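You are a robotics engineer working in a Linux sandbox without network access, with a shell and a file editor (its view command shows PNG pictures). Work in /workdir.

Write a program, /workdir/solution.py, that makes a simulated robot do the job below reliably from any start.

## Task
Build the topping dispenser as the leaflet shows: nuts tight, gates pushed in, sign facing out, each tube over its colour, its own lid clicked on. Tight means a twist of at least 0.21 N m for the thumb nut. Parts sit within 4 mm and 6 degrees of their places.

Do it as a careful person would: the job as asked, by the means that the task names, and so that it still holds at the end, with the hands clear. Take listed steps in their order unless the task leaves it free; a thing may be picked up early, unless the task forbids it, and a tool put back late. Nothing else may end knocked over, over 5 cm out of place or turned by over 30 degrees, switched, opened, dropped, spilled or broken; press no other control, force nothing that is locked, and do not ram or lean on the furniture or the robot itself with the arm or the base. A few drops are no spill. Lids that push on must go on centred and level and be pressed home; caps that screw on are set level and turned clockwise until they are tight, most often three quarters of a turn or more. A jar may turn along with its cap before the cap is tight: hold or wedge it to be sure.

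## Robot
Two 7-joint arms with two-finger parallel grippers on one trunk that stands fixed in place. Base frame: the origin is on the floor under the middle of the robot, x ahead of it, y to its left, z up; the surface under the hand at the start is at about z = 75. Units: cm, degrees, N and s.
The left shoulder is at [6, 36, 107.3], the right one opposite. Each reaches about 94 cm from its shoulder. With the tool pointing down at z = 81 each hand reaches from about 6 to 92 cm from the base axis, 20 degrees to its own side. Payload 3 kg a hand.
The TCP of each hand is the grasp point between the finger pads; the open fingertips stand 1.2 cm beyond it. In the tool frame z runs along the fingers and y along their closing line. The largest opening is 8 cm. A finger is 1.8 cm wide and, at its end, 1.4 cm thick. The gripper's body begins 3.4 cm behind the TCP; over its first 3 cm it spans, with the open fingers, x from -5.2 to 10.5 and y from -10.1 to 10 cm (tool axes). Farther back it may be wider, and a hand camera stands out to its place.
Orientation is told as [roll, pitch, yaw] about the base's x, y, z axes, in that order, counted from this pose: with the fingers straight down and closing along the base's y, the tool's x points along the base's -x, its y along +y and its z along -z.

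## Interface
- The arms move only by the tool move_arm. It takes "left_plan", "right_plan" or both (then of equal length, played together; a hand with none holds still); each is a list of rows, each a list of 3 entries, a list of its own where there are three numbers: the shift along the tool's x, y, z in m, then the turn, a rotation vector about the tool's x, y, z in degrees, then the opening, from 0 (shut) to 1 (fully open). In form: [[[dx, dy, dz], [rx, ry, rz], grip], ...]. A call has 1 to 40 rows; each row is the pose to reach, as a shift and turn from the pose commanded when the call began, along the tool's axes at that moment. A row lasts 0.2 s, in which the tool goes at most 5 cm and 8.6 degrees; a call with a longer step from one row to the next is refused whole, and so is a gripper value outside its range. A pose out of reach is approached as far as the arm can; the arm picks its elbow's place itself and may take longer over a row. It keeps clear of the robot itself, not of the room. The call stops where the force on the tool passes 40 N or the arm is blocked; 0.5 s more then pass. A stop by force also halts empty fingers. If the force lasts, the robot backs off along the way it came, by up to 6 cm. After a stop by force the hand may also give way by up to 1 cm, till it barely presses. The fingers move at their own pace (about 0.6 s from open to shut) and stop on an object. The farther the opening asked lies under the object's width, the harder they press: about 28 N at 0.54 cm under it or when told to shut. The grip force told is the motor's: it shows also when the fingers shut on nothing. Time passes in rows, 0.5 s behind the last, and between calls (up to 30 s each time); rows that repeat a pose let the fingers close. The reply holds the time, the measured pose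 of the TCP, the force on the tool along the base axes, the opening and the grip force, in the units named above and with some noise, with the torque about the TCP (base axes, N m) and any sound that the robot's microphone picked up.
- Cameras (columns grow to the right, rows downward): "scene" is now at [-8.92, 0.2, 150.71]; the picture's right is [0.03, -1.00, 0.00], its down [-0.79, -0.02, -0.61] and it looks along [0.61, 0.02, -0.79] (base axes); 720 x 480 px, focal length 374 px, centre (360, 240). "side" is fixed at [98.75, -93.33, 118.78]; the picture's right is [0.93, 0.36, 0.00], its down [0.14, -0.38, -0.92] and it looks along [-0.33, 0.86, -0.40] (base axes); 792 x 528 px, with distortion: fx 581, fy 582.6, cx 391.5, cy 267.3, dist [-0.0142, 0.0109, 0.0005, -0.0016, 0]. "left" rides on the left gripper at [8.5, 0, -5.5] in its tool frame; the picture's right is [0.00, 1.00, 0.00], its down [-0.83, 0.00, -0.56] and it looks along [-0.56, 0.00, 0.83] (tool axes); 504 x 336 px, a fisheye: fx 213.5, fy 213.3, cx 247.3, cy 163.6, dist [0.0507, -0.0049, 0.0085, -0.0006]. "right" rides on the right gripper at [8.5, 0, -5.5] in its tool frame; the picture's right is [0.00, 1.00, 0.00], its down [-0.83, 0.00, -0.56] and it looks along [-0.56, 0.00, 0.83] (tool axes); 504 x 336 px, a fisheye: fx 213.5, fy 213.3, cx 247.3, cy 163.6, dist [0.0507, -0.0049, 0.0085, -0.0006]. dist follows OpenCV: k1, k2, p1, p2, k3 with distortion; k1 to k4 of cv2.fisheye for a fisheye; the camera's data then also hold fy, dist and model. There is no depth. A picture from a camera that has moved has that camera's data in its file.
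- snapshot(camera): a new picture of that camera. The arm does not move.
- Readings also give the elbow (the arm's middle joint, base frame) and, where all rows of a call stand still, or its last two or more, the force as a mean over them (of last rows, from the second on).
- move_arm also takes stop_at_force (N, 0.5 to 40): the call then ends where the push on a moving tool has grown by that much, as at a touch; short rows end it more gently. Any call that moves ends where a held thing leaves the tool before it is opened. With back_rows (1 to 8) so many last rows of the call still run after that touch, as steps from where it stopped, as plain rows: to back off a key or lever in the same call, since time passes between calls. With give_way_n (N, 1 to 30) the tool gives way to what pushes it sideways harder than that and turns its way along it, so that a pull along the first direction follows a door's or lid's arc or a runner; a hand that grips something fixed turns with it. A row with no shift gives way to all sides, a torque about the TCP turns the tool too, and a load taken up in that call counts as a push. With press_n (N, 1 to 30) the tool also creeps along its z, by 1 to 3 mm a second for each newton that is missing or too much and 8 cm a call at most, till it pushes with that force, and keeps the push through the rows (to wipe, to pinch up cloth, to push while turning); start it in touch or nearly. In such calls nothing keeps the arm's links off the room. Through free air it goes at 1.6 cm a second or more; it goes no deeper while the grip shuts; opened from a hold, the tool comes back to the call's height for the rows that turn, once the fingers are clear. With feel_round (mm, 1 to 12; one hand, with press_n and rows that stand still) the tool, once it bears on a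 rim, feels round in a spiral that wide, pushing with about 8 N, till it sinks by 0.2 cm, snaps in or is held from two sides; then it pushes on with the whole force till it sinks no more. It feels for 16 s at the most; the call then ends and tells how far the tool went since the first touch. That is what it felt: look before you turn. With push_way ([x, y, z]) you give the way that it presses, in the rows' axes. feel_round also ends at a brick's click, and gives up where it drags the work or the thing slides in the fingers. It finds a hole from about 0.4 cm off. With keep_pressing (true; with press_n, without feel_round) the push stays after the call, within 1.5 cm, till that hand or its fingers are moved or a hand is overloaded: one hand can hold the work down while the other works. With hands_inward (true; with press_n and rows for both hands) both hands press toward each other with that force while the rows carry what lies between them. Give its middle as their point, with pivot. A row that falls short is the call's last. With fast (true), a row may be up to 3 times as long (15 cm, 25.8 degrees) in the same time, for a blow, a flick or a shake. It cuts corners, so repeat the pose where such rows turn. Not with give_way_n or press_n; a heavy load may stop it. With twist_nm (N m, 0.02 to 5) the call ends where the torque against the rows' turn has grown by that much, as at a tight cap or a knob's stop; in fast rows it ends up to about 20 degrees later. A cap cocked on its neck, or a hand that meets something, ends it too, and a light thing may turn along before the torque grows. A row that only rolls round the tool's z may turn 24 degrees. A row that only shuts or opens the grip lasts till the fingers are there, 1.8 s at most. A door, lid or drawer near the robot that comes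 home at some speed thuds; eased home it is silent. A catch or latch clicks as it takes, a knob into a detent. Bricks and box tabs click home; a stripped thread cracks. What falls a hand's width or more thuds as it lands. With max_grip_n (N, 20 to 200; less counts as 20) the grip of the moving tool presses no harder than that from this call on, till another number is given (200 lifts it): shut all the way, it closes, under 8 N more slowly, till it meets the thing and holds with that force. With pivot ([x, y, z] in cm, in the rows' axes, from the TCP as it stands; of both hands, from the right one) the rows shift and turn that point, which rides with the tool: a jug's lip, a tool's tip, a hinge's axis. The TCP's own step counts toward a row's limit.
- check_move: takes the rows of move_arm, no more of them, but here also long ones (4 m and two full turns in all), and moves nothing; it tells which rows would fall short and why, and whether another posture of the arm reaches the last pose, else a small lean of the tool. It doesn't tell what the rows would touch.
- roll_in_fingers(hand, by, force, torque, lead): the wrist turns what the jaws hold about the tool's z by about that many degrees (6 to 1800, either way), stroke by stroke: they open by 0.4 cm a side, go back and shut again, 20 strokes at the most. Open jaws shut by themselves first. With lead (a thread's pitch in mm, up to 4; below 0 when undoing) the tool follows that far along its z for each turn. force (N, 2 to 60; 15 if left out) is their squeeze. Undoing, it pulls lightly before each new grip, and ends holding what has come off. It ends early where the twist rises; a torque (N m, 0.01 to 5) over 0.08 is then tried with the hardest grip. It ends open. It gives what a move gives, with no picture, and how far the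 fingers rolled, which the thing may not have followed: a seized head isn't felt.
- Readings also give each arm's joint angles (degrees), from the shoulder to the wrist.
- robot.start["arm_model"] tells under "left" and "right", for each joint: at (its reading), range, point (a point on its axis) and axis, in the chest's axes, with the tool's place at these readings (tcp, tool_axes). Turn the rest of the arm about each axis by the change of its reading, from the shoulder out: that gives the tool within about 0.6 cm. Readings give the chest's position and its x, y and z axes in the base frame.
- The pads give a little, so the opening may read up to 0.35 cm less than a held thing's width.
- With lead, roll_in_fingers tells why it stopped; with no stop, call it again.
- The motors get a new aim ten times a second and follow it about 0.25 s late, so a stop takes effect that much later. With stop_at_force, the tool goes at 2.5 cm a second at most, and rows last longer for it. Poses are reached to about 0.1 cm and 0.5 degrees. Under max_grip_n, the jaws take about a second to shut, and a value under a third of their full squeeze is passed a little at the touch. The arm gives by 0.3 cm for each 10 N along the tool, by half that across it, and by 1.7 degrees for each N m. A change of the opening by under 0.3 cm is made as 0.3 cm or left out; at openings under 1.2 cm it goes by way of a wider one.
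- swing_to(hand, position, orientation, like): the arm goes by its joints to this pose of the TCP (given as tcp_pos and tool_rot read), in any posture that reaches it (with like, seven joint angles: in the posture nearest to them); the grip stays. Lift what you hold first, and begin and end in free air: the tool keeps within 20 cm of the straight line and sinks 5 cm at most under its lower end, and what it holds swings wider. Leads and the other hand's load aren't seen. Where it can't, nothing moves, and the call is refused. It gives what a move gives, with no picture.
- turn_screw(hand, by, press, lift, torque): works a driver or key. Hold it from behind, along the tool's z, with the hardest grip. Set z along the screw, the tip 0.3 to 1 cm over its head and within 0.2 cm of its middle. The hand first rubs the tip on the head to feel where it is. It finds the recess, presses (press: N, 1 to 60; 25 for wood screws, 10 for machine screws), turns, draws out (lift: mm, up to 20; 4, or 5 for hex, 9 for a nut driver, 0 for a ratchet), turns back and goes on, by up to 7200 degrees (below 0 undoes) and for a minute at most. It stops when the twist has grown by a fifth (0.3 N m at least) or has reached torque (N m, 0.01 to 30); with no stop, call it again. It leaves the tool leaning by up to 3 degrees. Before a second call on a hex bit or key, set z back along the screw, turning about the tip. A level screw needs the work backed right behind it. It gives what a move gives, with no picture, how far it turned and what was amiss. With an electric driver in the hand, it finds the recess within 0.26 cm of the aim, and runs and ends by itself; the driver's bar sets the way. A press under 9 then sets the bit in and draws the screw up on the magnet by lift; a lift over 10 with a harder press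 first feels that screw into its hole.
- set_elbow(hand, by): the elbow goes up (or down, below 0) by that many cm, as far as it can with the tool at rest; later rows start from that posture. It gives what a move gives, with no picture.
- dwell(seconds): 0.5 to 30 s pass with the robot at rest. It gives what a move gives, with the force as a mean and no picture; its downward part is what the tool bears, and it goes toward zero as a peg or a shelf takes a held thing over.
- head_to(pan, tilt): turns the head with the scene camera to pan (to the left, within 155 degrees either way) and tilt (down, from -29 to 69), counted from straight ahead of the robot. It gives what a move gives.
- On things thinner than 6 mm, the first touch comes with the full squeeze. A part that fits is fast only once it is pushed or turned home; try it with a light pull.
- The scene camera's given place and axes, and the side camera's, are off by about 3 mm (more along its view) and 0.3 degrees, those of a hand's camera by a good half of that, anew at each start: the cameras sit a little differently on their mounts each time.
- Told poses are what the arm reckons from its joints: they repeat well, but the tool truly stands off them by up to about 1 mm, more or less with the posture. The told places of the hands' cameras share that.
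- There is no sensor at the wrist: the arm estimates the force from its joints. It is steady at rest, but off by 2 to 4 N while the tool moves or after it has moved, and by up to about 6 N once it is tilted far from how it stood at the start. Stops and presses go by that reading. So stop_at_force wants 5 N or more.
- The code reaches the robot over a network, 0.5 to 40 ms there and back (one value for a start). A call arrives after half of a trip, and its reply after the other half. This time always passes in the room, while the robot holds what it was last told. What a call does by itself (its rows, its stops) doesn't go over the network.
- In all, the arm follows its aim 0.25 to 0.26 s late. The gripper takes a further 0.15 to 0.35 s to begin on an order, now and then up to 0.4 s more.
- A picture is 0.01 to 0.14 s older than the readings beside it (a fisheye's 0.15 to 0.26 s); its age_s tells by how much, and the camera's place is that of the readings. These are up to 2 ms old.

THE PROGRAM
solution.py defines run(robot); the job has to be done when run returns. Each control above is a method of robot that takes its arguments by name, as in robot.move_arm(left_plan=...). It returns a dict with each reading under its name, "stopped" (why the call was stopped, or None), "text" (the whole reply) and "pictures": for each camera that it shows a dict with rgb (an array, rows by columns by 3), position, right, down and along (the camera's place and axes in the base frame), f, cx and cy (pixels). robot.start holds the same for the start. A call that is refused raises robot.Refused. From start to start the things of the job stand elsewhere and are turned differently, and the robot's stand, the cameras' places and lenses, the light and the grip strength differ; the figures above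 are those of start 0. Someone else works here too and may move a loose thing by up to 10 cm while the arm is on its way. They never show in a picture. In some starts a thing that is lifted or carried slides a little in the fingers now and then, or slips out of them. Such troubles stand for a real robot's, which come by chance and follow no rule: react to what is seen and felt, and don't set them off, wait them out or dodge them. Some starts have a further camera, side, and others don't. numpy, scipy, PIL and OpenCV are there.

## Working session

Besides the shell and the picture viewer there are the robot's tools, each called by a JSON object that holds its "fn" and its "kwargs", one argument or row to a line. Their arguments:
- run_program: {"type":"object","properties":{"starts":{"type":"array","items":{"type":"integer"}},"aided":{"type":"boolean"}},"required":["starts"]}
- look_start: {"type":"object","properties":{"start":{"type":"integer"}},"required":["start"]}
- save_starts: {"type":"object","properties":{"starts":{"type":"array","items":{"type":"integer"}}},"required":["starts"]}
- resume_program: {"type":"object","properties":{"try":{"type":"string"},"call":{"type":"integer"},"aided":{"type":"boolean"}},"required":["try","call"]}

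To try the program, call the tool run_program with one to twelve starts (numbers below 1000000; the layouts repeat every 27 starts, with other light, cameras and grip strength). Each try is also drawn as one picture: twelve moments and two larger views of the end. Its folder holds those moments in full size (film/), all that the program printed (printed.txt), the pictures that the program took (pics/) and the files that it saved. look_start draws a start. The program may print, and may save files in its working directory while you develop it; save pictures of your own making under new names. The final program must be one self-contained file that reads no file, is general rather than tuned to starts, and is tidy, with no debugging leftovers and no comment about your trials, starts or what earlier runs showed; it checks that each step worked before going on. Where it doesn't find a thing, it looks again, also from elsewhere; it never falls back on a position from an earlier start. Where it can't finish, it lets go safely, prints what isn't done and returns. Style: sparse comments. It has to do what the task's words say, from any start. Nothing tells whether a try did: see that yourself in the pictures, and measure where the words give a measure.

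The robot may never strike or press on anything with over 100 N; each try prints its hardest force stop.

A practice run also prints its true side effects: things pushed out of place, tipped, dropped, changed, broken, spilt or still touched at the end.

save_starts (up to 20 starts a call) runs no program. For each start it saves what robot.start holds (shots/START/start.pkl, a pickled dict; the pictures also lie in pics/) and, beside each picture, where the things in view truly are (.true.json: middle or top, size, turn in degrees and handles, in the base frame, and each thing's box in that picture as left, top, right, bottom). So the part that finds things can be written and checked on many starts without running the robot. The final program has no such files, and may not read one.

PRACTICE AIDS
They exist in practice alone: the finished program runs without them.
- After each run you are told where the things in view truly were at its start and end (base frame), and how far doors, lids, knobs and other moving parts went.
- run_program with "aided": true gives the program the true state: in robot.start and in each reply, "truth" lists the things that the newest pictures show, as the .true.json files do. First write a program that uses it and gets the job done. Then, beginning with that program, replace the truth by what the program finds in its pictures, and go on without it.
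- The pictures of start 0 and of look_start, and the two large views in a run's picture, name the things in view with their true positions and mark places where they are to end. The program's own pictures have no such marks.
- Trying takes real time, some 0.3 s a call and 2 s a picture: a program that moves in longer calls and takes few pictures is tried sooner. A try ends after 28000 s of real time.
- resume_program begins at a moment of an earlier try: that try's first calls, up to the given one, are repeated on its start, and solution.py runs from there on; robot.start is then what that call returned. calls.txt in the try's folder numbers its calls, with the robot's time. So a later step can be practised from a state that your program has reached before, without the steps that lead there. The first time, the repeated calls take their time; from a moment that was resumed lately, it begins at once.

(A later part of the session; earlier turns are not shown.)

{"fn": "run_program", "kwargs": {
  "starts": [158,159,160,161,162,163,164,165,166,167,168,179]
}}

```text
start 158: the program ran to its end; ended at 3260 s after 1249 calls; force stops 2, the hardest at 56 N; side effects: none; picture: runs/047_start158/film.png
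truly, at the start (base frame, cm): dispenser stand middle [62.5, -24.2, 80.9], turned -89.0 degrees; crumb tray middle [47.9, 14.5, 75.8], turned 99.0 degrees; dispenser bridge middle [75.4, -21.9, 75.8], turned -84.0 degrees; topping sign middle [68.0, 6.9, 76.9], turned -97.0 degrees; topping cup middle [47.9, -14.6, 76.6], turned -81.0 degrees; valve body middle [59.8, -46.6, 77.7], turned -38.0 degrees; slide gate middle [41.3, -39.0, 76.3], turned 91.0 degrees; chocolate chip tube middle [80.5, -67.8, 79.6], turned 41.0 degrees; topping cup middle [86.9, 2.1, 76.6], turned -171.0 degrees; valve body middle [68.1, -54.2, 78.3], turned -90.0 degrees; slide gate middle [58.0, -72.1, 76.3], turned -173.0 degrees; sprinkle tube middle [86.2, -54.1, 79.6], turned 38.0 degrees; topping cup middle [71.9, 27.7, 76.6], turned -2.0 degrees; valve body middle [69.6, -69.9, 77.7], turned -51.0 degrees; slide gate middle [55.8, -61.3, 76.3], turned 125.0 degrees; pistachio tube middle [51.2, -70.9, 79.6], turned 165.0 degrees
truly, at the end (base frame, cm): dispenser stand middle [43.5, 8.3, 80.9], turned 120.0 degrees; crumb tray middle [42.9, 8.0, 77.4], turned 120.0 degrees; dispenser bridge middle [42.9, 7.8, 85.2], turned -60.0 degrees; topping sign middle [68.0, 6.9, 76.9], turned -97.0 degrees; topping cup middle [43.0, 8.0, 78.6], turned 10.0 degrees; valve body middle [46.7, 1.2, 86.1], turned 120.0 degrees; slide gate middle [44.0, 8.3, 86.9], turned 120.0 degrees; chocolate chip tube middle [80.5, -67.8, 79.6], turned 41.0 degrees; topping cup middle [39.1, 14.6, 78.6], turned 85.0 degrees; valve body middle [30.5, -0.4, 77.8], turned 122.0 degrees; slide gate middle [26.7, -2.8, 76.7], turned 123.0 degrees; sprinkle tube middle [86.2, -54.1, 79.6], turned 38.0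 degrees; topping cup middle [46.9, 1.4, 78.6], turned 148.0 degrees; valve body middle [39.1, 14.4, 86.1], turned 119.0 degrees; slide gate middle [47.3, 1.6, 87.4], turned 120.0 degrees; pistachio tube middle [51.2, -70.9, 79.6], turned 165.0 degrees
Stopped, because the slide gate isn't in its place. Not done: slide gate, slide gate, tube, tube, tube, brown lid, pink lid, green lid, sign, putting the sign's holder back.

start 159: the program ran to its end; ended at 3183 s after 1513 calls; force stops 4, the hardest at 51 N; side effects: none; picture: runs/047_start159/film.png
truly, at the start (base frame, cm): dispenser stand middle [73.5, 8.6, 80.9], turned 143.0 degrees; crumb tray middle [76.6, -17.4, 75.8], turned 144.0 degrees; dispenser bridge middle [49.2, 3.5, 75.8], turned 93.0 degrees; topping sign middle [56.5, -22.9, 76.9], turned 105.0 degrees; topping cup middle [58.5, -39.1, 76.6], turned 101.0 degrees; valve body middle [65.5, 53.1, 77.7], turned -86.0 degrees; slide gate middle [73.4, 37.4, 76.3], turned 92.0 degrees; chocolate chip tube middle [43.2, 50.6, 79.6], turned -177.0 degrees; topping cup middle [39.5, -11.9, 76.6], turned -73.0 degrees; valve body middle [62.1, 61.0, 77.7], turned -148.0 degrees; slide gate middle [74.8, 44.5, 76.3], turned 127.0 degrees; sprinkle tube middle [50.0, 31.2, 80.3], turned 90.0 degrees; topping cup middle [47.8, -19.8, 76.6], turned -51.0 degrees; valve body middle [84.2, 56.3, 77.7], turned 71.0 degrees; slide gate middle [68.1, 30.1, 76.3], turned -69.0 degrees; pistachio tube middle [39.2, 41.8, 79.6], turned 136.0 degrees
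truly, at the end (base frame, cm): dispenser stand middle [60.5, 4.1, 80.9], turned 99.0 degrees; crumb tray middle [59.9, 4.0, 77.4], turned -81.0 degrees; dispenser bridge middle [59.8, 4.0, 85.2], turned 99.0 degrees; topping sign middle [56.5, -22.9, 76.9], turned 105.0 degrees; topping cup middle [61.1, -3.4, 78.6], turned 170.0 degrees; valve body middle [61.0, -3.5, 86.1], turned 99.0 degrees; slide gate middle [60.5, 4.1, 87.4], turned 99.0 degrees; chocolate chip tube middle [60.9, -3.4, 92.1], turned 133.0 degrees; topping cup middle [58.9, 11.4, 78.6], turned -155.0 degrees; valve body middle [58.5, 11.5, 86.5], turned 23.0 degrees; slide gate middle [61.6, -3.4, 87.4], turned 99.0 degrees; sprinkle tube middle [59.8, 4.1, 92.1], turned 40.0 degrees; topping cup middle [59.9, 4.0, 78.6], turned -27.0 degrees; valve body middle [59.8, 4.0, 86.1], turned -81.0 degrees; slide gate middle [69.8, 0.4, 76.4], turned -56.0 degrees; pistachio tube middle [75.5, 17.0, 79.6], turned 36.0 degrees
Stopped, because the tube doesn't go home. Not done: tube, brown lid, pink lid, green lid, sign, putting the sign's holder back.

start 160: the program ran to its end; ended at 2217 s after 983 calls; force stops 0; side effects: none; picture: runs/047_start160/film.png
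truly, at the start (base frame, cm): dispenser stand middle [82.1, -6.2, 80.9], turned -32.0 degrees; crumb tray middle [77.4, -26.9, 75.8], turned 0.0 degrees; dispenser bridge middle [49.7, -10.4, 75.8], turned 89.0 degrees; topping sign middle [58.9, -29.6, 76.9], turned 93.0 degrees; topping cup middle [60.4, -4.1, 76.6], turned -86.0 degrees; valve body middle [87.1, 14.6, 77.7], turned -45.0 degrees; slide gate middle [59.1, 52.0, 76.3], turned 149.0 degrees; chocolate chip tube middle [74.2, 38.3, 79.6], turned -103.0 degrees; topping cup middle [49.6, -35.4, 76.6], turned -18.0 degrees; valve body middle [40.4, 43.5, 77.7], turned 102.0 degrees; slide gate middle [31.4, 26.2, 76.3], turned -124.0 degrees; sprinkle tube middle [50.2, 22.6, 80.3], turned 88.0 degrees; topping cup middle [74.1, -36.6, 76.6], turned -26.0 degrees; valve body middle [60.6, 11.5, 77.7], turned -178.0 degrees; slide gate middle [83.2, 28.1, 76.3], turned 177.0 degrees; pistachio tube middle [50.5, 30.8, 80.3], turned 88.0 degrees
truly, at the end (base frame, cm): dispenser stand middle [57.6, 0.4, 80.9], turned 72.0 degrees; crumb tray middle [56.9, 0.7, 77.4], turned 72.0 degrees; dispenser bridge middle [56.9, 0.6, 85.2], turned 72.0 degrees; topping sign middle [62.2, -1.2, 77.9], turned 72.0 degrees; topping cup middle [56.9, 0.6, 78.6], turned 136.0 degrees; valve body middle [59.2, 7.9, 86.1], turned -107.0 degrees; slide gate middle [59.9, 7.7, 87.4], turned 73.0 degrees; chocolate chip tube middle [54.5, -6.6, 92.1], turned -151.0 degrees; topping cup middle [59.3, 7.9, 78.6], turned -81.0 degrees; valve body middle [56.9, 0.7, 86.1], turned 72.0 degrees; slide gate middle [55.2, -6.8, 87.4], turned 72.0 degrees; sprinkle tube middle [56.9, 0.7, 92.1], turned 71.0 degrees; topping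 cup middle [54.6, -6.5, 78.6], turned 16.0 degrees; valve body middle [54.5, -6.6, 86.1], turned 72.0 degrees; slide gate middle [57.5, 0.5, 87.4], turned 72.0 degrees; pistachio tube middle [59.3, 7.9, 92.1], turned 12.0 degrees

start 161: the program ran to its end; ended at 1879 s after 817 calls; force stops 0; side effects: none; picture: runs/047_start161/film.png
truly, at the start (base frame, cm): dispenser stand middle [63.6, -2.7, 80.9], turned 88.0 degrees; crumb tray middle [81.9, -43.3, 75.8], turned -74.0 degrees; dispenser bridge middle [84.3, -8.3, 75.8], turned 99.0 degrees; topping sign middle [65.8, -32.5, 76.9], turned 122.0 degrees; topping cup middle [50.1, -35.8, 76.6], turned 85.0 degrees; valve body middle [57.8, 22.5, 78.3], turned 85.0 degrees; slide gate middle [76.0, 39.1, 76.3], turned 59.0 degrees; chocolate chip tube middle [50.1, 13.1, 79.6], turned 36.0 degrees; topping cup middle [49.2, 4.5, 76.6], turned 81.0 degrees; valve body middle [76.2, 23.8, 77.7], turned 84.0 degrees; slide gate middle [59.5, 49.2, 76.3], turned -159.0 degrees; sprinkle tube middle [31.4, 35.9, 79.6], turned -119.0 degrees; topping cup middle [50.0, -8.3, 76.6], turned 136.0 degrees; valve body middle [86.8, 38.2, 77.7], turned 97.0 degrees; slide gate middle [69.0, 29.9, 76.3], turned -30.0 degrees; pistachio tube middle [41.3, 32.7, 79.6], turned 46.0 degrees
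truly, at the end (base frame, cm): dispenser stand middle [63.5, -2.7, 80.9], turned 88.0 degrees; crumb tray middle [62.8, -2.7, 77.4], turned 88.0 degrees; dispenser bridge middle [62.7, -2.6, 85.2], turned 88.0 degrees; topping sign middle [68.4, -2.8, 77.9], turned 88.0 degrees; topping cup middle [62.8, -2.7, 78.6], turned 113.0 degrees; valve body middle [62.8, -2.7, 86.1], turned 88.0 degrees; slide gate middle [63.5, -2.7, 87.4], turned 88.0 degrees; chocolate chip tube middle [62.5, -10.2, 92.1], turned 34.0 degrees; topping cup middle [63.2, 4.9, 78.6], turned 79.0 degrees; valve body middle [62.5, -10.2, 86.1], turned 88.0 degrees; slide gate middle [63.2, -10.3, 87.4], turned 88.0 degrees; sprinkle tube middle [62.8, -2.7, 92.1], turned -91.0 degrees; topping cup middle [62.6, -10.3, 78.6], turned 150.0 degrees; valve body middle [63.0, 4.9, 86.1], turned 88.0 degrees; slide gate middle [63.7, 4.9, 87.4], turned 88.0 degrees; pistachio tube middle [63.1, 4.9, 92.1], turned 89.0 degrees

start 162: the program ran to its end; ended at 2144 s after 918 calls; force stops 0; side effects: none; picture: runs/047_start162/film.png
truly, at the start (base frame, cm): dispenser stand middle [70.8, -0.1, 80.9], turned -179.0 degrees; crumb tray middle [82.9, -37.0, 75.8], turned -98.0 degrees; dispenser bridge middle [50.0, -1.6, 75.8], turned 90.0 degrees; topping sign middle [59.5, -32.0, 76.9], turned 109.0 degrees; topping cup middle [27.1, -27.8, 76.6], turned -10.0 degrees; valve body middle [66.1, 27.7, 77.3], turned 3.0 degrees; slide gate middle [71.6, 31.1, 76.3], turned 95.0 degrees; chocolate chip tube middle [49.9, 46.7, 79.6], turned 102.0 degrees; topping cup middle [53.8, -49.3, 76.6], turned 108.0 degrees; valve body middle [77.1, 47.5, 77.7], turned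 -47.0 degrees; slide gate middle [78.1, 13.4, 76.3], turned -102.0 degrees; sprinkle tube middle [66.5, 16.2, 79.6], turned -163.0 degrees; topping cup middle [83.2, -15.0, 76.6], turned -126.0 degrees; valve body middle [86.4, 25.7, 77.7], turned 61.0 degrees; slide gate middle [80.7, 34.5, 76.3], turned -59.0 degrees; pistachio tube middle [40.8, 36.6, 79.6], turned -9.0 degrees
truly, at the end (base frame, cm): dispenser stand middle [59.2, -5.9, 80.9], turned 108.0 degrees; crumb tray middle [58.6, -6.1, 77.4], turned -72.0 degrees; dispenser bridge middle [58.5, -6.1, 85.2], turned -72.0 degrees; topping sign middle [63.8, -4.4, 77.9], turned 108.0 degrees; topping cup middle [56.2, 1.1, 78.6], turned -68.0 degrees; valve body middle [56.2, 1.1, 86.1], turned -72.0 degrees; slide gate middle [61.5, -13.1, 87.4], turned 108.0 degrees; chocolate chip tube middle [60.9, -13.4, 92.1], turned 15.0 degrees; topping cup middle [60.9, -13.3, 78.6], turned -158.0 degrees; valve body middle [60.9, -13.3, 86.1], turned -72.0 degrees; slide gate middle [56.8, 1.3, 87.4], turned 108.0 degrees; sprinkle tube middle [58.5, -6.1, 92.1], turned 170.0 degrees; topping cup middle [58.5, -6.1, 78.6], turned 27.0 degrees; valve body middle [58.4, -6.1, 86.1], turned -72.0 degrees; slide gate middle [59.1, -5.9, 87.4], turned 108.0 degrees; pistachio tube middle [56.2, 1.1, 92.1], turned 25.0 degrees

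start 163: the program ran to its end; ended at 2450 s after 1024 calls; force stops 0; side effects: none; picture: runs/047_start163/film.png
truly, at the start (base frame, cm): dispenser stand middle [81.1, 12.5, 80.9], turned 29.0 degrees; crumb tray middle [74.1, -22.8, 75.8], turned 87.0 degrees; dispenser bridge middle [58.1, 10.2, 75.8], turned 86.0 degrees; topping sign middle [62.5, -18.6, 76.9], turned 70.0 degrees; topping cup middle [63.2, -39.6, 76.6], turned -9.0 degrees; valve body middle [76.0, 56.1, 77.7], turned 18.0 degrees; slide gate middle [72.5, 37.4, 76.3], turned 91.0 degrees; chocolate chip tube middle [64.0, 62.2, 79.6], turned 114.0 degrees; topping cup middle [87.1, -9.5, 76.6], turned -156.0 degrees; valve body middle [50.1, 57.3, 77.7], turned -54.0 degrees; slide gate middle [83.9, 48.0, 76.3], turned 142.0 degrees; sprinkle tube middle [55.0, 31.2, 80.3], turned 90.0 degrees; topping cup middle [90.7, -18.9, 76.6], turned -106.0 degrees; valve body middle [94.5, 33.4, 77.7], turned -155.0 degrees; slide gate middle [81.0, 36.4, 76.3], turned -86.0 degrees; pistachio tube middle [55.0, 39.4, 80.3], turned 90.0 degrees
truly, at the end (base frame, cm): dispenser stand middle [61.9, 9.0, 80.9], turned 71.0 degrees; crumb tray middle [61.3, 9.2, 77.4], turned 71.0 degrees; dispenser bridge middle [61.3, 9.2, 85.2], turned 71.0 degrees; topping sign middle [66.5, 7.3, 77.9], turned 71.0 degrees; topping cup middle [58.9, 2.1, 78.6], turned 32.0 degrees; valve body middle [58.8, 2.0, 86.1], turned -109.0 degrees; slide gate middle [61.9, 8.9, 87.4], turned 71.0 degrees; chocolate chip tube middle [58.9, 2.0, 92.1], turned -4.0 degrees; topping cup middle [61.4, 9.2, 78.6], turned -38.0 degrees; valve body middle [61.3, 9.1, 86.1], turned -109.0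 degrees; slide gate middle [59.4, 1.7, 87.4], turned 71.0 degrees; sprinkle tube middle [61.3, 9.2, 92.1], turned 55.0 degrees; topping cup middle [63.8, 16.4, 78.6], turned -64.0 degrees; valve body middle [63.8, 16.4, 86.1], turned 71.0 degrees; slide gate middle [64.5, 16.2, 87.4], turned 71.0 degrees; pistachio tube middle [63.8, 16.5, 92.1], turned 11.0 degrees

start 164: the program ran to its end; ended at 3136 s after 1259 calls; force stops 1, the hardest at 40 N; side effects: none; picture: runs/047_start164/film.png
truly, at the start (base frame, cm): dispenser stand middle [69.0, -0.2, 80.9], turned 87.0 degrees; crumb tray middle [91.9, -23.5, 75.8], turned 122.0 degrees; dispenser bridge middle [57.5, 3.0, 75.8], turned 90.0 degrees; topping sign middle [74.3, -29.6, 76.9], turned 62.0 degrees; topping cup middle [58.5, -41.4, 76.6], turned -127.0 degrees; valve body middle [75.5, 23.3, 77.4], turned -170.0 degrees; slide gate middle [80.5, 26.9, 76.3], turned -102.0 degrees; chocolate chip tube middle [43.2, 51.5, 79.6], turned -75.0 degrees; topping cup middle [81.9, 6.3, 76.6], turned -176.0 degrees; valve body middle [46.3, 43.5, 77.7], turned 92.0 degrees; slide gate middle [86.4, 50.5, 76.3], turned -169.0 degrees; sprinkle tube middle [89.7, 35.0, 79.6], turned -22.0 degrees; topping cup middle [43.3, -32.5, 76.6], turned 101.0 degrees; valve body middle [74.6, 35.5, 77.7], turned -105.0 degrees; slide gate middle [84.1, 20.2, 76.3], turned -64.0 degrees; pistachio tube middle [55.9, 54.1, 79.6], turned 82.0 degrees
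truly, at the end (base frame, cm): dispenser stand middle [63.8, 0.4, 80.9], turned 94.0 degrees; crumb tray middle [63.1, 0.4, 77.4], turned 94.0 degrees; dispenser bridge middle [63.1, 0.3, 84.8], turned -86.0 degrees; topping sign middle [68.7, 0.8, 77.9], turned 94.0 degrees; topping cup middle [63.6, -7.2, 78.6], turned -63.0 degrees; valve body middle [62.6, 7.9, 86.1], turned 95.0 degrees; slide gate middle [63.9, 0.3, 87.4], turned 89.0 degrees; chocolate chip tube middle [63.7, -7.3, 92.1], turned 138.0 degrees; topping cup middle [62.7, 7.8, 78.6], turned -113.0 degrees; valve body middle [63.2, 0.3, 86.1], turned 89.0 degrees; slide gate middle [63.3, 8.0, 87.4], turned 94.0 degrees; sprinkle tube middle [63.3, 0.3, 92.1], turned -51.0 degrees; topping cup middle [63.1, 0.4, 78.6], turned 135.0 degrees; valve body middle [63.7, -7.2, 86.1], turned 93.0 degrees; slide gate middle [64.3, -7.2, 87.4], turned 93.0 degrees; pistachio tube middle [62.6, 7.9, 92.1], turned -63.0 degrees

start 165: the program ran to its end; ended at 1597 s after 564 calls; force stops 0; side effects: none; picture: runs/047_start165/film.png
truly, at the start (base frame, cm): dispenser stand middle [75.0, 7.7, 80.9], turned 48.0 degrees; crumb tray middle [74.5, -24.9, 75.8], turned -96.0 degrees; dispenser bridge middle [50.1, 8.4, 75.8], turned 83.0 degrees; topping sign middle [61.9, -24.5, 76.9], turned 108.0 degrees; topping cup middle [49.5, -38.6, 76.6], turned 88.0 degrees; valve body middle [58.0, 31.2, 78.3], turned 90.0 degrees; slide gate middle [69.5, 36.8, 76.3], turned 116.0 degrees; chocolate chip tube middle [46.1, 54.4, 79.6], turned -83.0 degrees; topping cup middle [33.9, -19.1, 76.6], turned 21.0 degrees; valve body middle [39.2, 39.1, 77.7], turned 153.0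 degrees; slide gate middle [39.5, 46.6, 76.3], turned -66.0 degrees; sprinkle tube middle [58.2, 58.4, 79.6], turned 71.0 degrees; topping cup middle [43.4, -22.4, 76.6], turned -149.0 degrees; valve body middle [83.0, 40.6, 77.7], turned -113.0 degrees; slide gate middle [72.3, 56.2, 76.3], turned -27.0 degrees; pistachio tube middle [68.2, 46.9, 79.6], turned -106.0 degrees
truly, at the end (base frame, cm): 
Stopped, because the fingers met something over the bridge. Not done: bridge, thumb nut, thumb nut, valve body, valve body, valve body, slide gate, slide gate, slide gate, tube, tube, tube, brown lid, pink lid, green lid, sign, putting the sign's holder back.

start 166: the program ran to its end; ended at 1115 s after 406 calls; force stops 0; side effects: none; picture: runs/047_start166/film.png
truly, at the start (base frame, cm): dispenser stand middle [67.5, -17.6, 80.9], turned -97.0 degrees; crumb tray middle [53.1, 24.1, 75.8], turned 11.0 degrees; dispenser bridge middle [80.7, -17.8, 75.8], turned -92.0 degrees; topping sign middle [68.5, 9.9, 76.9], turned -94.0 degrees; topping cup middle [70.3, 26.9, 76.6], turned -10.0 degrees; valve body middle [70.3, -39.3, 78.3], turned -92.0 degrees; slide gate middle [46.3, -20.0, 76.3], turned 97.0 degrees; chocolate chip tube middle [63.4, -66.2, 79.6], turned 19.0 degrees; topping cup middle [42.8, 0.6, 76.6], turned -96.0 degrees; valve body middle [74.7, -70.0, 77.7], turned 34.0 degrees; slide gate middle [39.5, -24.4, 76.3], turned -6.0 degrees; sprinkle tube middle [78.3, -39.5, 80.3], turned -92.0 degrees; topping cup middle [76.4, 19.0, 76.6], turned 176.0 degrees; valve body middle [39.9, -40.7, 77.7], turned 21.0 degrees; slide gate middle [44.2, -32.6, 76.3], turned 4.0 degrees; pistachio tube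 middle [90.6, -57.5, 79.6], turned -17.0 degrees
truly, at the end (base frame, cm): dispenser stand middle [52.6, -4.5, 80.9], turned 117.0 degrees; crumb tray middle [52.2, -4.7, 77.7], turned -64.0 degrees; dispenser bridge middle [80.7, -17.8, 75.8], turned -92.0 degrees; topping sign middle [36.1, -9.3, 76.9], turned -60.0 degrees; topping cup middle [70.3, 26.9, 76.6], turned -10.0 degrees; valve body middle [70.3, -39.3, 78.3], turned -92.0 degrees; slide gate middle [46.3, -20.0, 76.3], turned 97.0 degrees; chocolate chip tube middle [63.4, -66.2, 79.6], turned 19.0 degrees; topping cup middle [36.0, 17.6, 76.6], turned -95.0 degrees; valve body middle [74.7, -70.0, 77.7], turned 34.0 degrees; slide gate middle [39.5, -24.4, 76.3], turned -6.0 degrees; sprinkle tube middle [78.3, -39.5, 80.3], turned -92.0 degrees; topping cup middle [81.1, 20.6, 76.6], turned 176.0 degrees; valve body middle [39.9, -40.7, 77.7], turned 21.0 degrees; slide gate middle [44.2, -32.6, 76.3], turned 4.0 degrees; pistachio tube middle [90.6, -57.5, 79.6], turned -17.0 degrees
Stopped, because there is no way to take the crumb tray. Not done: crumb tray, cup, cup, cup, bridge, thumb nut, thumb nut, valve body, valve body, valve body, slide gate, slide gate, slide gate, tube, tube, tube, brown lid, pink lid, green lid, sign, putting the sign's holder back.

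start 167: the program ran to its end; ended at 3994 s after 1581 calls; force stops 0; side effects: none; picture: runs/047_start167/film.png
truly, at the start (base frame, cm): dispenser stand middle [84.1, -10.3, 80.9], turned -9.0 degrees; crumb tray middle [77.3, -33.6, 75.8], turned -61.0 degrees; dispenser bridge middle [49.3, 3.8, 75.8], turned 87.0 degrees; topping sign middle [61.6, -29.2, 76.9], turned 110.0 degrees; topping cup middle [34.2, -35.7, 76.6], turned 26.0 degrees; valve body middle [70.9, 9.4, 77.7], turned -178.0 degrees; slide gate middle [63.1, 15.9, 76.3], turned -81.0 degrees; chocolate chip tube middle [72.6, 29.6, 79.6], turned 26.0 degrees; topping cup middle [55.8, -43.9, 76.6], turned 150.0 degrees; valve body middle [71.2, 41.8, 77.7], turned 8.0 degrees; slide gate middle [80.7, 32.4, 76.3], turned -6.0 degrees; sprinkle tube middle [50.0, 26.2, 80.3], turned 90.0 degrees; topping cup middle [61.9, 6.7, 76.6], turned -176.0 degrees; valve body middle [40.8, 34.5, 77.7], turned -163.0 degrees; slide gate middle [46.3, 51.6, 76.3], turned 82.0 degrees; pistachio tube middle [62.3, 55.0, 77.5], turned 167.0 degrees
truly, at the end (base frame, cm): dispenser stand middle [61.1, 4.7, 80.9], turned 83.0 degrees; crumb tray middle [60.4, 4.8, 77.4], turned 83.0 degrees; dispenser bridge middle [60.4, 4.9, 85.2], turned -97.0 degrees; topping sign middle [45.5, -29.0, 75.2], turned 102.0 degrees; topping cup middle [61.3, 12.4, 78.6], turned -22.0 degrees; valve body middle [59.5, -2.6, 86.1], turned 83.0 degrees; slide gate middle [61.1, 4.8, 87.4], turned 83.0 degrees; chocolate chip tube middle [59.5, -2.7, 92.1], turned -8.0 degrees; topping cup middle [59.6, -2.7, 78.6], turned -140.0 degrees; valve body middle [60.4, 4.9, 86.1], turned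 83.0 degrees; slide gate middle [62.0, 12.3, 87.4], turned 82.0 degrees; sprinkle tube middle [60.5, 5.0, 92.1], turned 39.0 degrees; topping cup middle [60.6, 4.7, 78.6], turned -32.0 degrees; valve body middle [61.4, 12.4, 86.1], turned -98.0 degrees; slide gate middle [60.2, -2.7, 87.4], turned 83.0 degrees; pistachio tube middle [61.4, 12.4, 92.1], turned -3.0 degrees
Stopped, because there is no way to take the sign holder. Not done: sign, putting the sign's holder back.

start 168: the program ran to its end; ended at 2244 s after 965 calls; force stops 0; side effects: none; picture: runs/047_start168/film.png
truly, at the start (base frame, cm): dispenser stand middle [67.0, 7.9, 80.9], turned 92.0 degrees; crumb tray middle [70.8, -25.0, 75.8], turned 90.0 degrees; dispenser bridge middle [49.9, 1.9, 75.8], turned 80.0 degrees; topping sign middle [62.4, -25.7, 76.9], turned 95.0 degrees; topping cup middle [39.6, -21.6, 76.6], turned 85.0 degrees; valve body middle [68.3, 35.3, 77.7], turned -171.0 degrees; slide gate middle [39.9, 42.2, 76.3], turned 134.0 degrees; chocolate chip tube middle [57.3, 54.4, 79.6], turned 79.0 degrees; topping cup middle [54.5, -26.3, 76.6], turned 148.0 degrees; valve body middle [67.8, 48.8, 77.7], turned -82.0 degrees; slide gate middle [76.7, 43.1, 76.3], turned 97.0 degrees; sprinkle tube middle [48.9, 29.8, 80.3], turned 88.0 degrees; topping cup middle [79.8, -7.6, 76.6], turned -154.0 degrees; valve body middle [46.4, 55.1, 77.7], turned 67.0 degrees; slide gate middle [82.2, 50.8, 76.3], turned -99.0 degrees; pistachio tube middle [73.4, 56.8, 79.6], turned -131.0 degrees
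truly, at the end (base frame, cm): dispenser stand middle [63.3, 7.9, 80.9], turned 79.0 degrees; crumb tray middle [62.7, 8.1, 77.4], turned 79.0 degrees; dispenser bridge middle [62.6, 8.0, 85.2], turned 79.0 degrees; topping sign middle [68.1, 6.9, 77.9], turned 79.0 degrees; topping cup middle [64.1, 15.6, 78.6], turned -1.0 degrees; valve body middle [61.1, 0.6, 86.1], turned 79.0 degrees; slide gate middle [63.2, 7.9, 87.4], turned 79.0 degrees; chocolate chip tube middle [61.1, 0.6, 92.1], turned 37.0 degrees; topping cup middle [61.3, 0.6, 78.6], turned -178.0 degrees; valve body middle [62.5, 8.1, 86.1], turned -101.0 degrees; slide gate middle [64.7, 15.4, 87.4], turned 79.0 degrees; sprinkle tube middle [62.5, 8.1, 92.1], turned 47.0 degrees; topping cup middle [62.7, 8.1, 78.6], turned -150.0 degrees; valve body middle [64.0, 15.6, 86.1], turned 79.0 degrees; slide gate middle [61.8, 0.5, 87.4], turned 79.0 degrees; pistachio tube middle [64.0, 15.6, 92.1], turned 80.0 degrees

start 179: the program ran to its end; ended at 2261 s after 968 calls; force stops 0; side effects: none; picture: runs/047_start179/film.png
truly, at the start (base frame, cm): dispenser stand middle [61.7, -4.7, 80.9], turned -95.0 degrees; crumb tray middle [42.8, 35.3, 75.8], turned 69.0 degrees; dispenser bridge middle [76.5, -1.7, 75.8], turned -85.0 degrees; topping sign middle [58.3, 28.9, 76.9], turned -117.0 degrees; topping cup middle [49.8, 16.7, 76.6], turned -92.0 degrees; valve body middle [34.5, -7.5, 77.7], turned 102.0 degrees; slide gate middle [49.5, -10.3, 76.3], turned -171.0 degrees; chocolate chip tube middle [66.0, -53.6, 79.6], turned -114.0 degrees; topping cup middle [89.3, 32.6, 76.6], turned -176.0 degrees; valve body middle [59.0, -42.2, 77.7], turned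 -58.0 degrees; slide gate middle [41.5, -39.6, 76.3], turned 8.0 degrees; sprinkle tube middle [90.0, -41.4, 79.6], turned 146.0 degrees; topping cup middle [45.5, 1.1, 76.6], turned 58.0 degrees; valve body middle [74.0, -53.0, 77.7], turned -92.0 degrees; slide gate middle [50.6, -46.3, 76.3], turned 103.0 degrees; pistachio tube middle [51.9, -26.9, 79.6], turned 25.0 degrees
truly, at the end (base frame, cm): dispenser stand middle [47.0, -6.4, 80.9], turned 116.0 degrees; crumb tray middle [46.5, -6.8, 77.4], turned -63.0 degrees; dispenser bridge middle [46.4, -6.7, 85.2], turned -64.0 degrees; topping sign middle [51.4, -4.2, 77.9], turned 116.0 degrees; topping cup middle [46.5, -6.8, 78.6], turned -64.0 degrees; valve body middle [46.5, -6.7, 86.1], turned 115.0 degrees; slide gate middle [43.7, 0.5, 87.4], turned 115.0 degrees; chocolate chip tube middle [49.9, -13.4, 92.1], turned 1.0 degrees; topping cup middle [43.0, -0.1, 78.6], turned -15.0 degrees; valve body middle [49.9, -13.5, 86.1], turned 116.0 degrees; slide gate middle [47.1, -6.4, 87.4], turned 115.0 degrees; sprinkle tube middle [46.5, -6.7, 92.1], turned 82.0 degrees; topping cup middle [49.9, -13.6, 78.6], turned 84.0 degrees; valve body middle [43.1, 0.2, 86.1], turned -65.0 degrees; slide gate middle [50.5, -13.2, 87.4], turned 116.0 degrees; pistachio tube middle [43.1, 0.2, 92.1], turned 154.0 degrees
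```

```bash
cd /workdir && cat dev/lg.sh; for s in 158 159 164 165 166 167; do echo == $s; wc -l runs/047_start$s/log.txt; grep -n -i "trouble\|slip\|^.\{0,20\}step" runs/047_start$s/log.txt | cut -c1-160 | head -70; done
```

```text
#!/bin/bash
# lg.sh RUN from to [exclude-regex]
awk -F'[][ ]' -v a=$2 -v b=$3 '$2>=a && $2<=b' /workdir/runs/$1/log.txt | grep -vE "${4:-zzzz}" | sed -E "s/ [0-9]+s\]/]/; s/Grip\(centre=//; s/, yaws=.*slant=\([^)]*\)\)//; s/<run_path>.Trouble: //; s/move_arm //; s/stop_at_force/stop/; s/ T \[[^]]*\]//; s/  +/ /g; s/np.float64//g; s/(left|right) joints allow[^|]*\|? ?//g; s/array//g; s/'//g" | grep -vE "max_grip_n: [0-9]+\} .*gap [0-9.]+ *(all [0-9]+ rows|$)|elbow" | cut -c1-${W:-170}
== 158
946 runs/047_start158/log.txt
1:[0 0s] STEP 0 finding the parts
31:[36 195s] STEP 1 stand
125:[146 568s] STEP 2 crumb tray
147:[172 624s] STEP 3 cup
176:[198 697s] STEP 4 cup
197:[223 744s] STEP 5 cup
243:[268 857s] STEP 6 bridge
265:[294 909s] STEP 7 thumb nut
321:[359 1222s] STEP 8 thumb nut
374:[424 1576s] STEP 9 valve body
398:[452 1633s] STEP 10 valve body
422:[480 1703s] STEP 11 valve body
451:[507 1788s] STEP 12 slide gate
526:[588 2267s] STEP 13 slide gate
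558:[621 2356s] TROUBLE the slide gate has slipped
643:[743 2927s] TROUBLE the fingers met something over the slide gate
711:[834 3375s] TROUBLE the slide gate isn't in its place
732:[871 3493s] TROUBLE the fingers met something over the slide gate
753:[905 3590s] TROUBLE the fingers met something over the slide gate
775:[961 3746s] TROUBLE the fingers met something over the slide gate
798:[1015 3941s] TROUBLE the fingers met something over the slide gate
825:[1070 4148s] TROUBLE the fingers met something over the slide gate
851:[1123 4363s] TROUBLE the fingers met something over the slide gate
944:[1247 4843s] TROUBLE the slide gate isn't in its place
== 159
1321 runs/047_start159/log.txt
1:[0 0s] STEP 0 finding the parts
27:[34 145s] STEP 1 stand
65:[84 321s] STEP 2 crumb tray
87:[109 390s] STEP 3 cup
110:[131 466s] STEP 4 cup
134:[159 531s] STEP 5 cup
160:[186 624s] STEP 6 bridge
182:[214 680s] STEP 7 thumb nut
241:[281 977s] STEP 8 thumb nut
288:[342 1277s] STEP 9 valve body
313:[366 1346s] STEP 10 valve body
340:[391 1409s] STEP 11 valve body
368:[422 1500s] STEP 12 slide gate
452:[498 1807s] STEP 13 slide gate
512:[552 2078s] STEP 14 slide gate
589:[635 2664s] TROUBLE the slide gate isn't in its place
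669:[744 3230s] TROUBLE the slide gate isn't in its place
829:[935 4292s] STEP 15 tube
851:[957 4344s] STEP 16 tube
872:[979 4395s] STEP 17 tube
911:[1023 4556s] TROUBLE the tube doesn't go home
958:[1076 4709s] TROUBLE the tube doesn't go home
1006:[1133 4880s] TROUBLE the tube doesn't go home
1054:[1190 5031s] TROUBLE the tube doesn't go home
1075:[1215 5078s] TROUBLE the tube has slipped
1120:[1275 5245s] TROUBLE the tube doesn't go home
1169:[1332 5376s] TROUBLE the tube doesn't go home
1217:[1392 5498s] TROUBLE the tube doesn't go home
1264:[1446 5630s] TROUBLE the tube doesn't go home
1313:[1505 5762s] TROUBLE the tube doesn't go home
== 164
1067 runs/047_start164/log.txt
1:[0 0s] STEP 0 finding the parts
27:[34 216s] STEP 1 stand
71:[90 438s] STEP 2 crumb tray
93:[118 503s] STEP 3 cup
114:[140 558s] STEP 4 cup
139:[163 612s] STEP 5 cup
159:[186 670s] STEP 6 bridge
173:[202 704s] TROUBLE the bridge has slipped
201:[242 909s] TROUBLE the fingers didn't shut well on the bridge
220:[271 1014s] TROUBLE the fingers didn't shut well on the bridge
239:[301 1111s] TROUBLE the fingers didn't shut well on the bridge
261:[330 1295s] TROUBLE the fingers didn't shut well on the bridge
286:[362 1487s] TROUBLE the fingers didn't shut well on the bridge
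310:[412 1843s] TROUBLE the fingers didn't shut well on the bridge
340:[454 1968s] STEP 7 thumb nut
394:[515 2267s] STEP 8 thumb nut
442:[576 2571s] STEP 9 valve body
467:[598 2630s] STEP 10 valve body
492:[621 2677s] STEP 11 valve body
528:[651 2749s] TROUBLE the valve body has slipped
561:[702 2915s] STEP 12 slide gate
577:[715 2952s] TROUBLE the slide gate has slipped
672:[813 3485s] STEP 13 slide gate
763:[905 4032s] STEP 14 slide gate
843:[978 4462s] STEP 15 tube
863:[1003 4517s] STEP 16 tube
890:[1029 4586s] STEP 17 tube
913:[1056 4639s] STEP 18 brown lid
940:[1088 4741s] STEP 19 pink lid
974:[1126 4875s] STEP 20 green lid
1004:[1161 5003s] STEP 21 sign
1052:[1240 5253s] STEP 22 putting the sign's holder back
== 165
375 runs/047_start165/log.txt
1:[0 0s] STEP 0 finding the parts
27:[34 148s] STEP 1 stand
60:[73 290s] STEP 2 crumb tray
79:[96 354s] STEP 3 cup
102:[118 429s] STEP 4 cup
148:[154 553s] STEP 5 cup
172:[178 625s] STEP 6 bridge
186:[195 663s] TROUBLE the bridge has slipped
207:[236 914s] TROUBLE the fingers met something over the bridge
225:[262 1029s] TROUBLE the fingers met something over the bridge
243:[285 1191s] TROUBLE the fingers met something over the bridge
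267:[333 1512s] TROUBLE the fingers met something over the bridge
287:[377 1855s] TROUBLE the fingers met something over the bridge
309:[422 2174s] TROUBLE the fingers met something over the bridge
330:[467 2423s] TROUBLE the fingers met something over the bridge
353:[518 2720s] TROUBLE the fingers didn't shut well on the bridge
373:[562 3088s] TROUBLE the fingers met something over the bridge
== 166
252 runs/047_start166/log.txt
1:[0 0s] STEP 0 finding the parts
29:[35 193s] STEP 1 stand
135:[161 612s] STEP 2 crumb tray
155:[189 670s] TROUBLE the crumb tray isn't in its place
176:[217 780s] TROUBLE the crumb tray has slipped
194:[244 883s] TROUBLE the fingers met something over the crumb tray
208:[297 1085s] TROUBLE there is no way to take the crumb tray
216:[314 1134s] TROUBLE there is no way to take the crumb tray
222:[335 1232s] TROUBLE there is no way to take the crumb tray
232:[352 1288s] TROUBLE there is no way to take the crumb tray
236:[366 1357s] TROUBLE there is no way to take the crumb tray
246:[390 1453s] TROUBLE there is no way to take the crumb tray
250:[404 1507s] TROUBLE there is no way to take the crumb tray
== 167
1157 runs/047_start167/log.txt
1:[0 0s] STEP 0 finding the parts
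27:[34 177s] STEP 1 stand
160:[177 688s] STEP 2 crumb tray
178:[200 741s] STEP 3 cup
201:[227 807s] STEP 4 cup
228:[250 852s] STEP 5 cup
252:[275 906s] STEP 6 bridge
274:[302 957s] STEP 7 thumb nut
335:[369 1350s] STEP 8 thumb nut
382:[429 1717s] STEP 9 valve body
403:[451 1781s] STEP 10 valve body
426:[474 1843s] STEP 11 valve body
449:[496 1901s] STEP 12 slide gate
461:[509 1947s] TROUBLE the slide gate has slipped
486:[548 2111s] TROUBLE the slide gate has slipped
567:[643 2588s] STEP 13 slide gate
643:[717 2935s] STEP 14 slide gate
722:[794 3362s] STEP 15 tube
742:[815 3408s] STEP 16 tube
763:[838 3468s] STEP 17 tube
819:[903 3592s] STEP 18 brown lid
847:[935 3801s] STEP 19 pink lid
872:[962 3893s] STEP 20 green lid
904:[998 4006s] STEP 21 sign
928:[1036 4066s] TROUBLE the sign holder has slipped
964:[1104 4223s] TROUBLE the sign isn't where it was
981:[1139 4289s] TROUBLE the fingers met something over the sign holder
1017:[1220 4484s] TROUBLE a move wouldn't be safe for the arm
1043:[1263 4557s] TROUBLE the fingers met something over the sign holder
1082:[1351 4778s] TROUBLE the left hand has no free way
1101:[1386 4844s] TROUBLE the fingers met something over the sign holder
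1117:[1446 5040s] TROUBLE there is no way to take the sign holder
1139:[1516 5299s] TROUBLE there is no way to take the sign holder
1156:[1580 5506s] TROUBLE there is no way to take the sign holder
```

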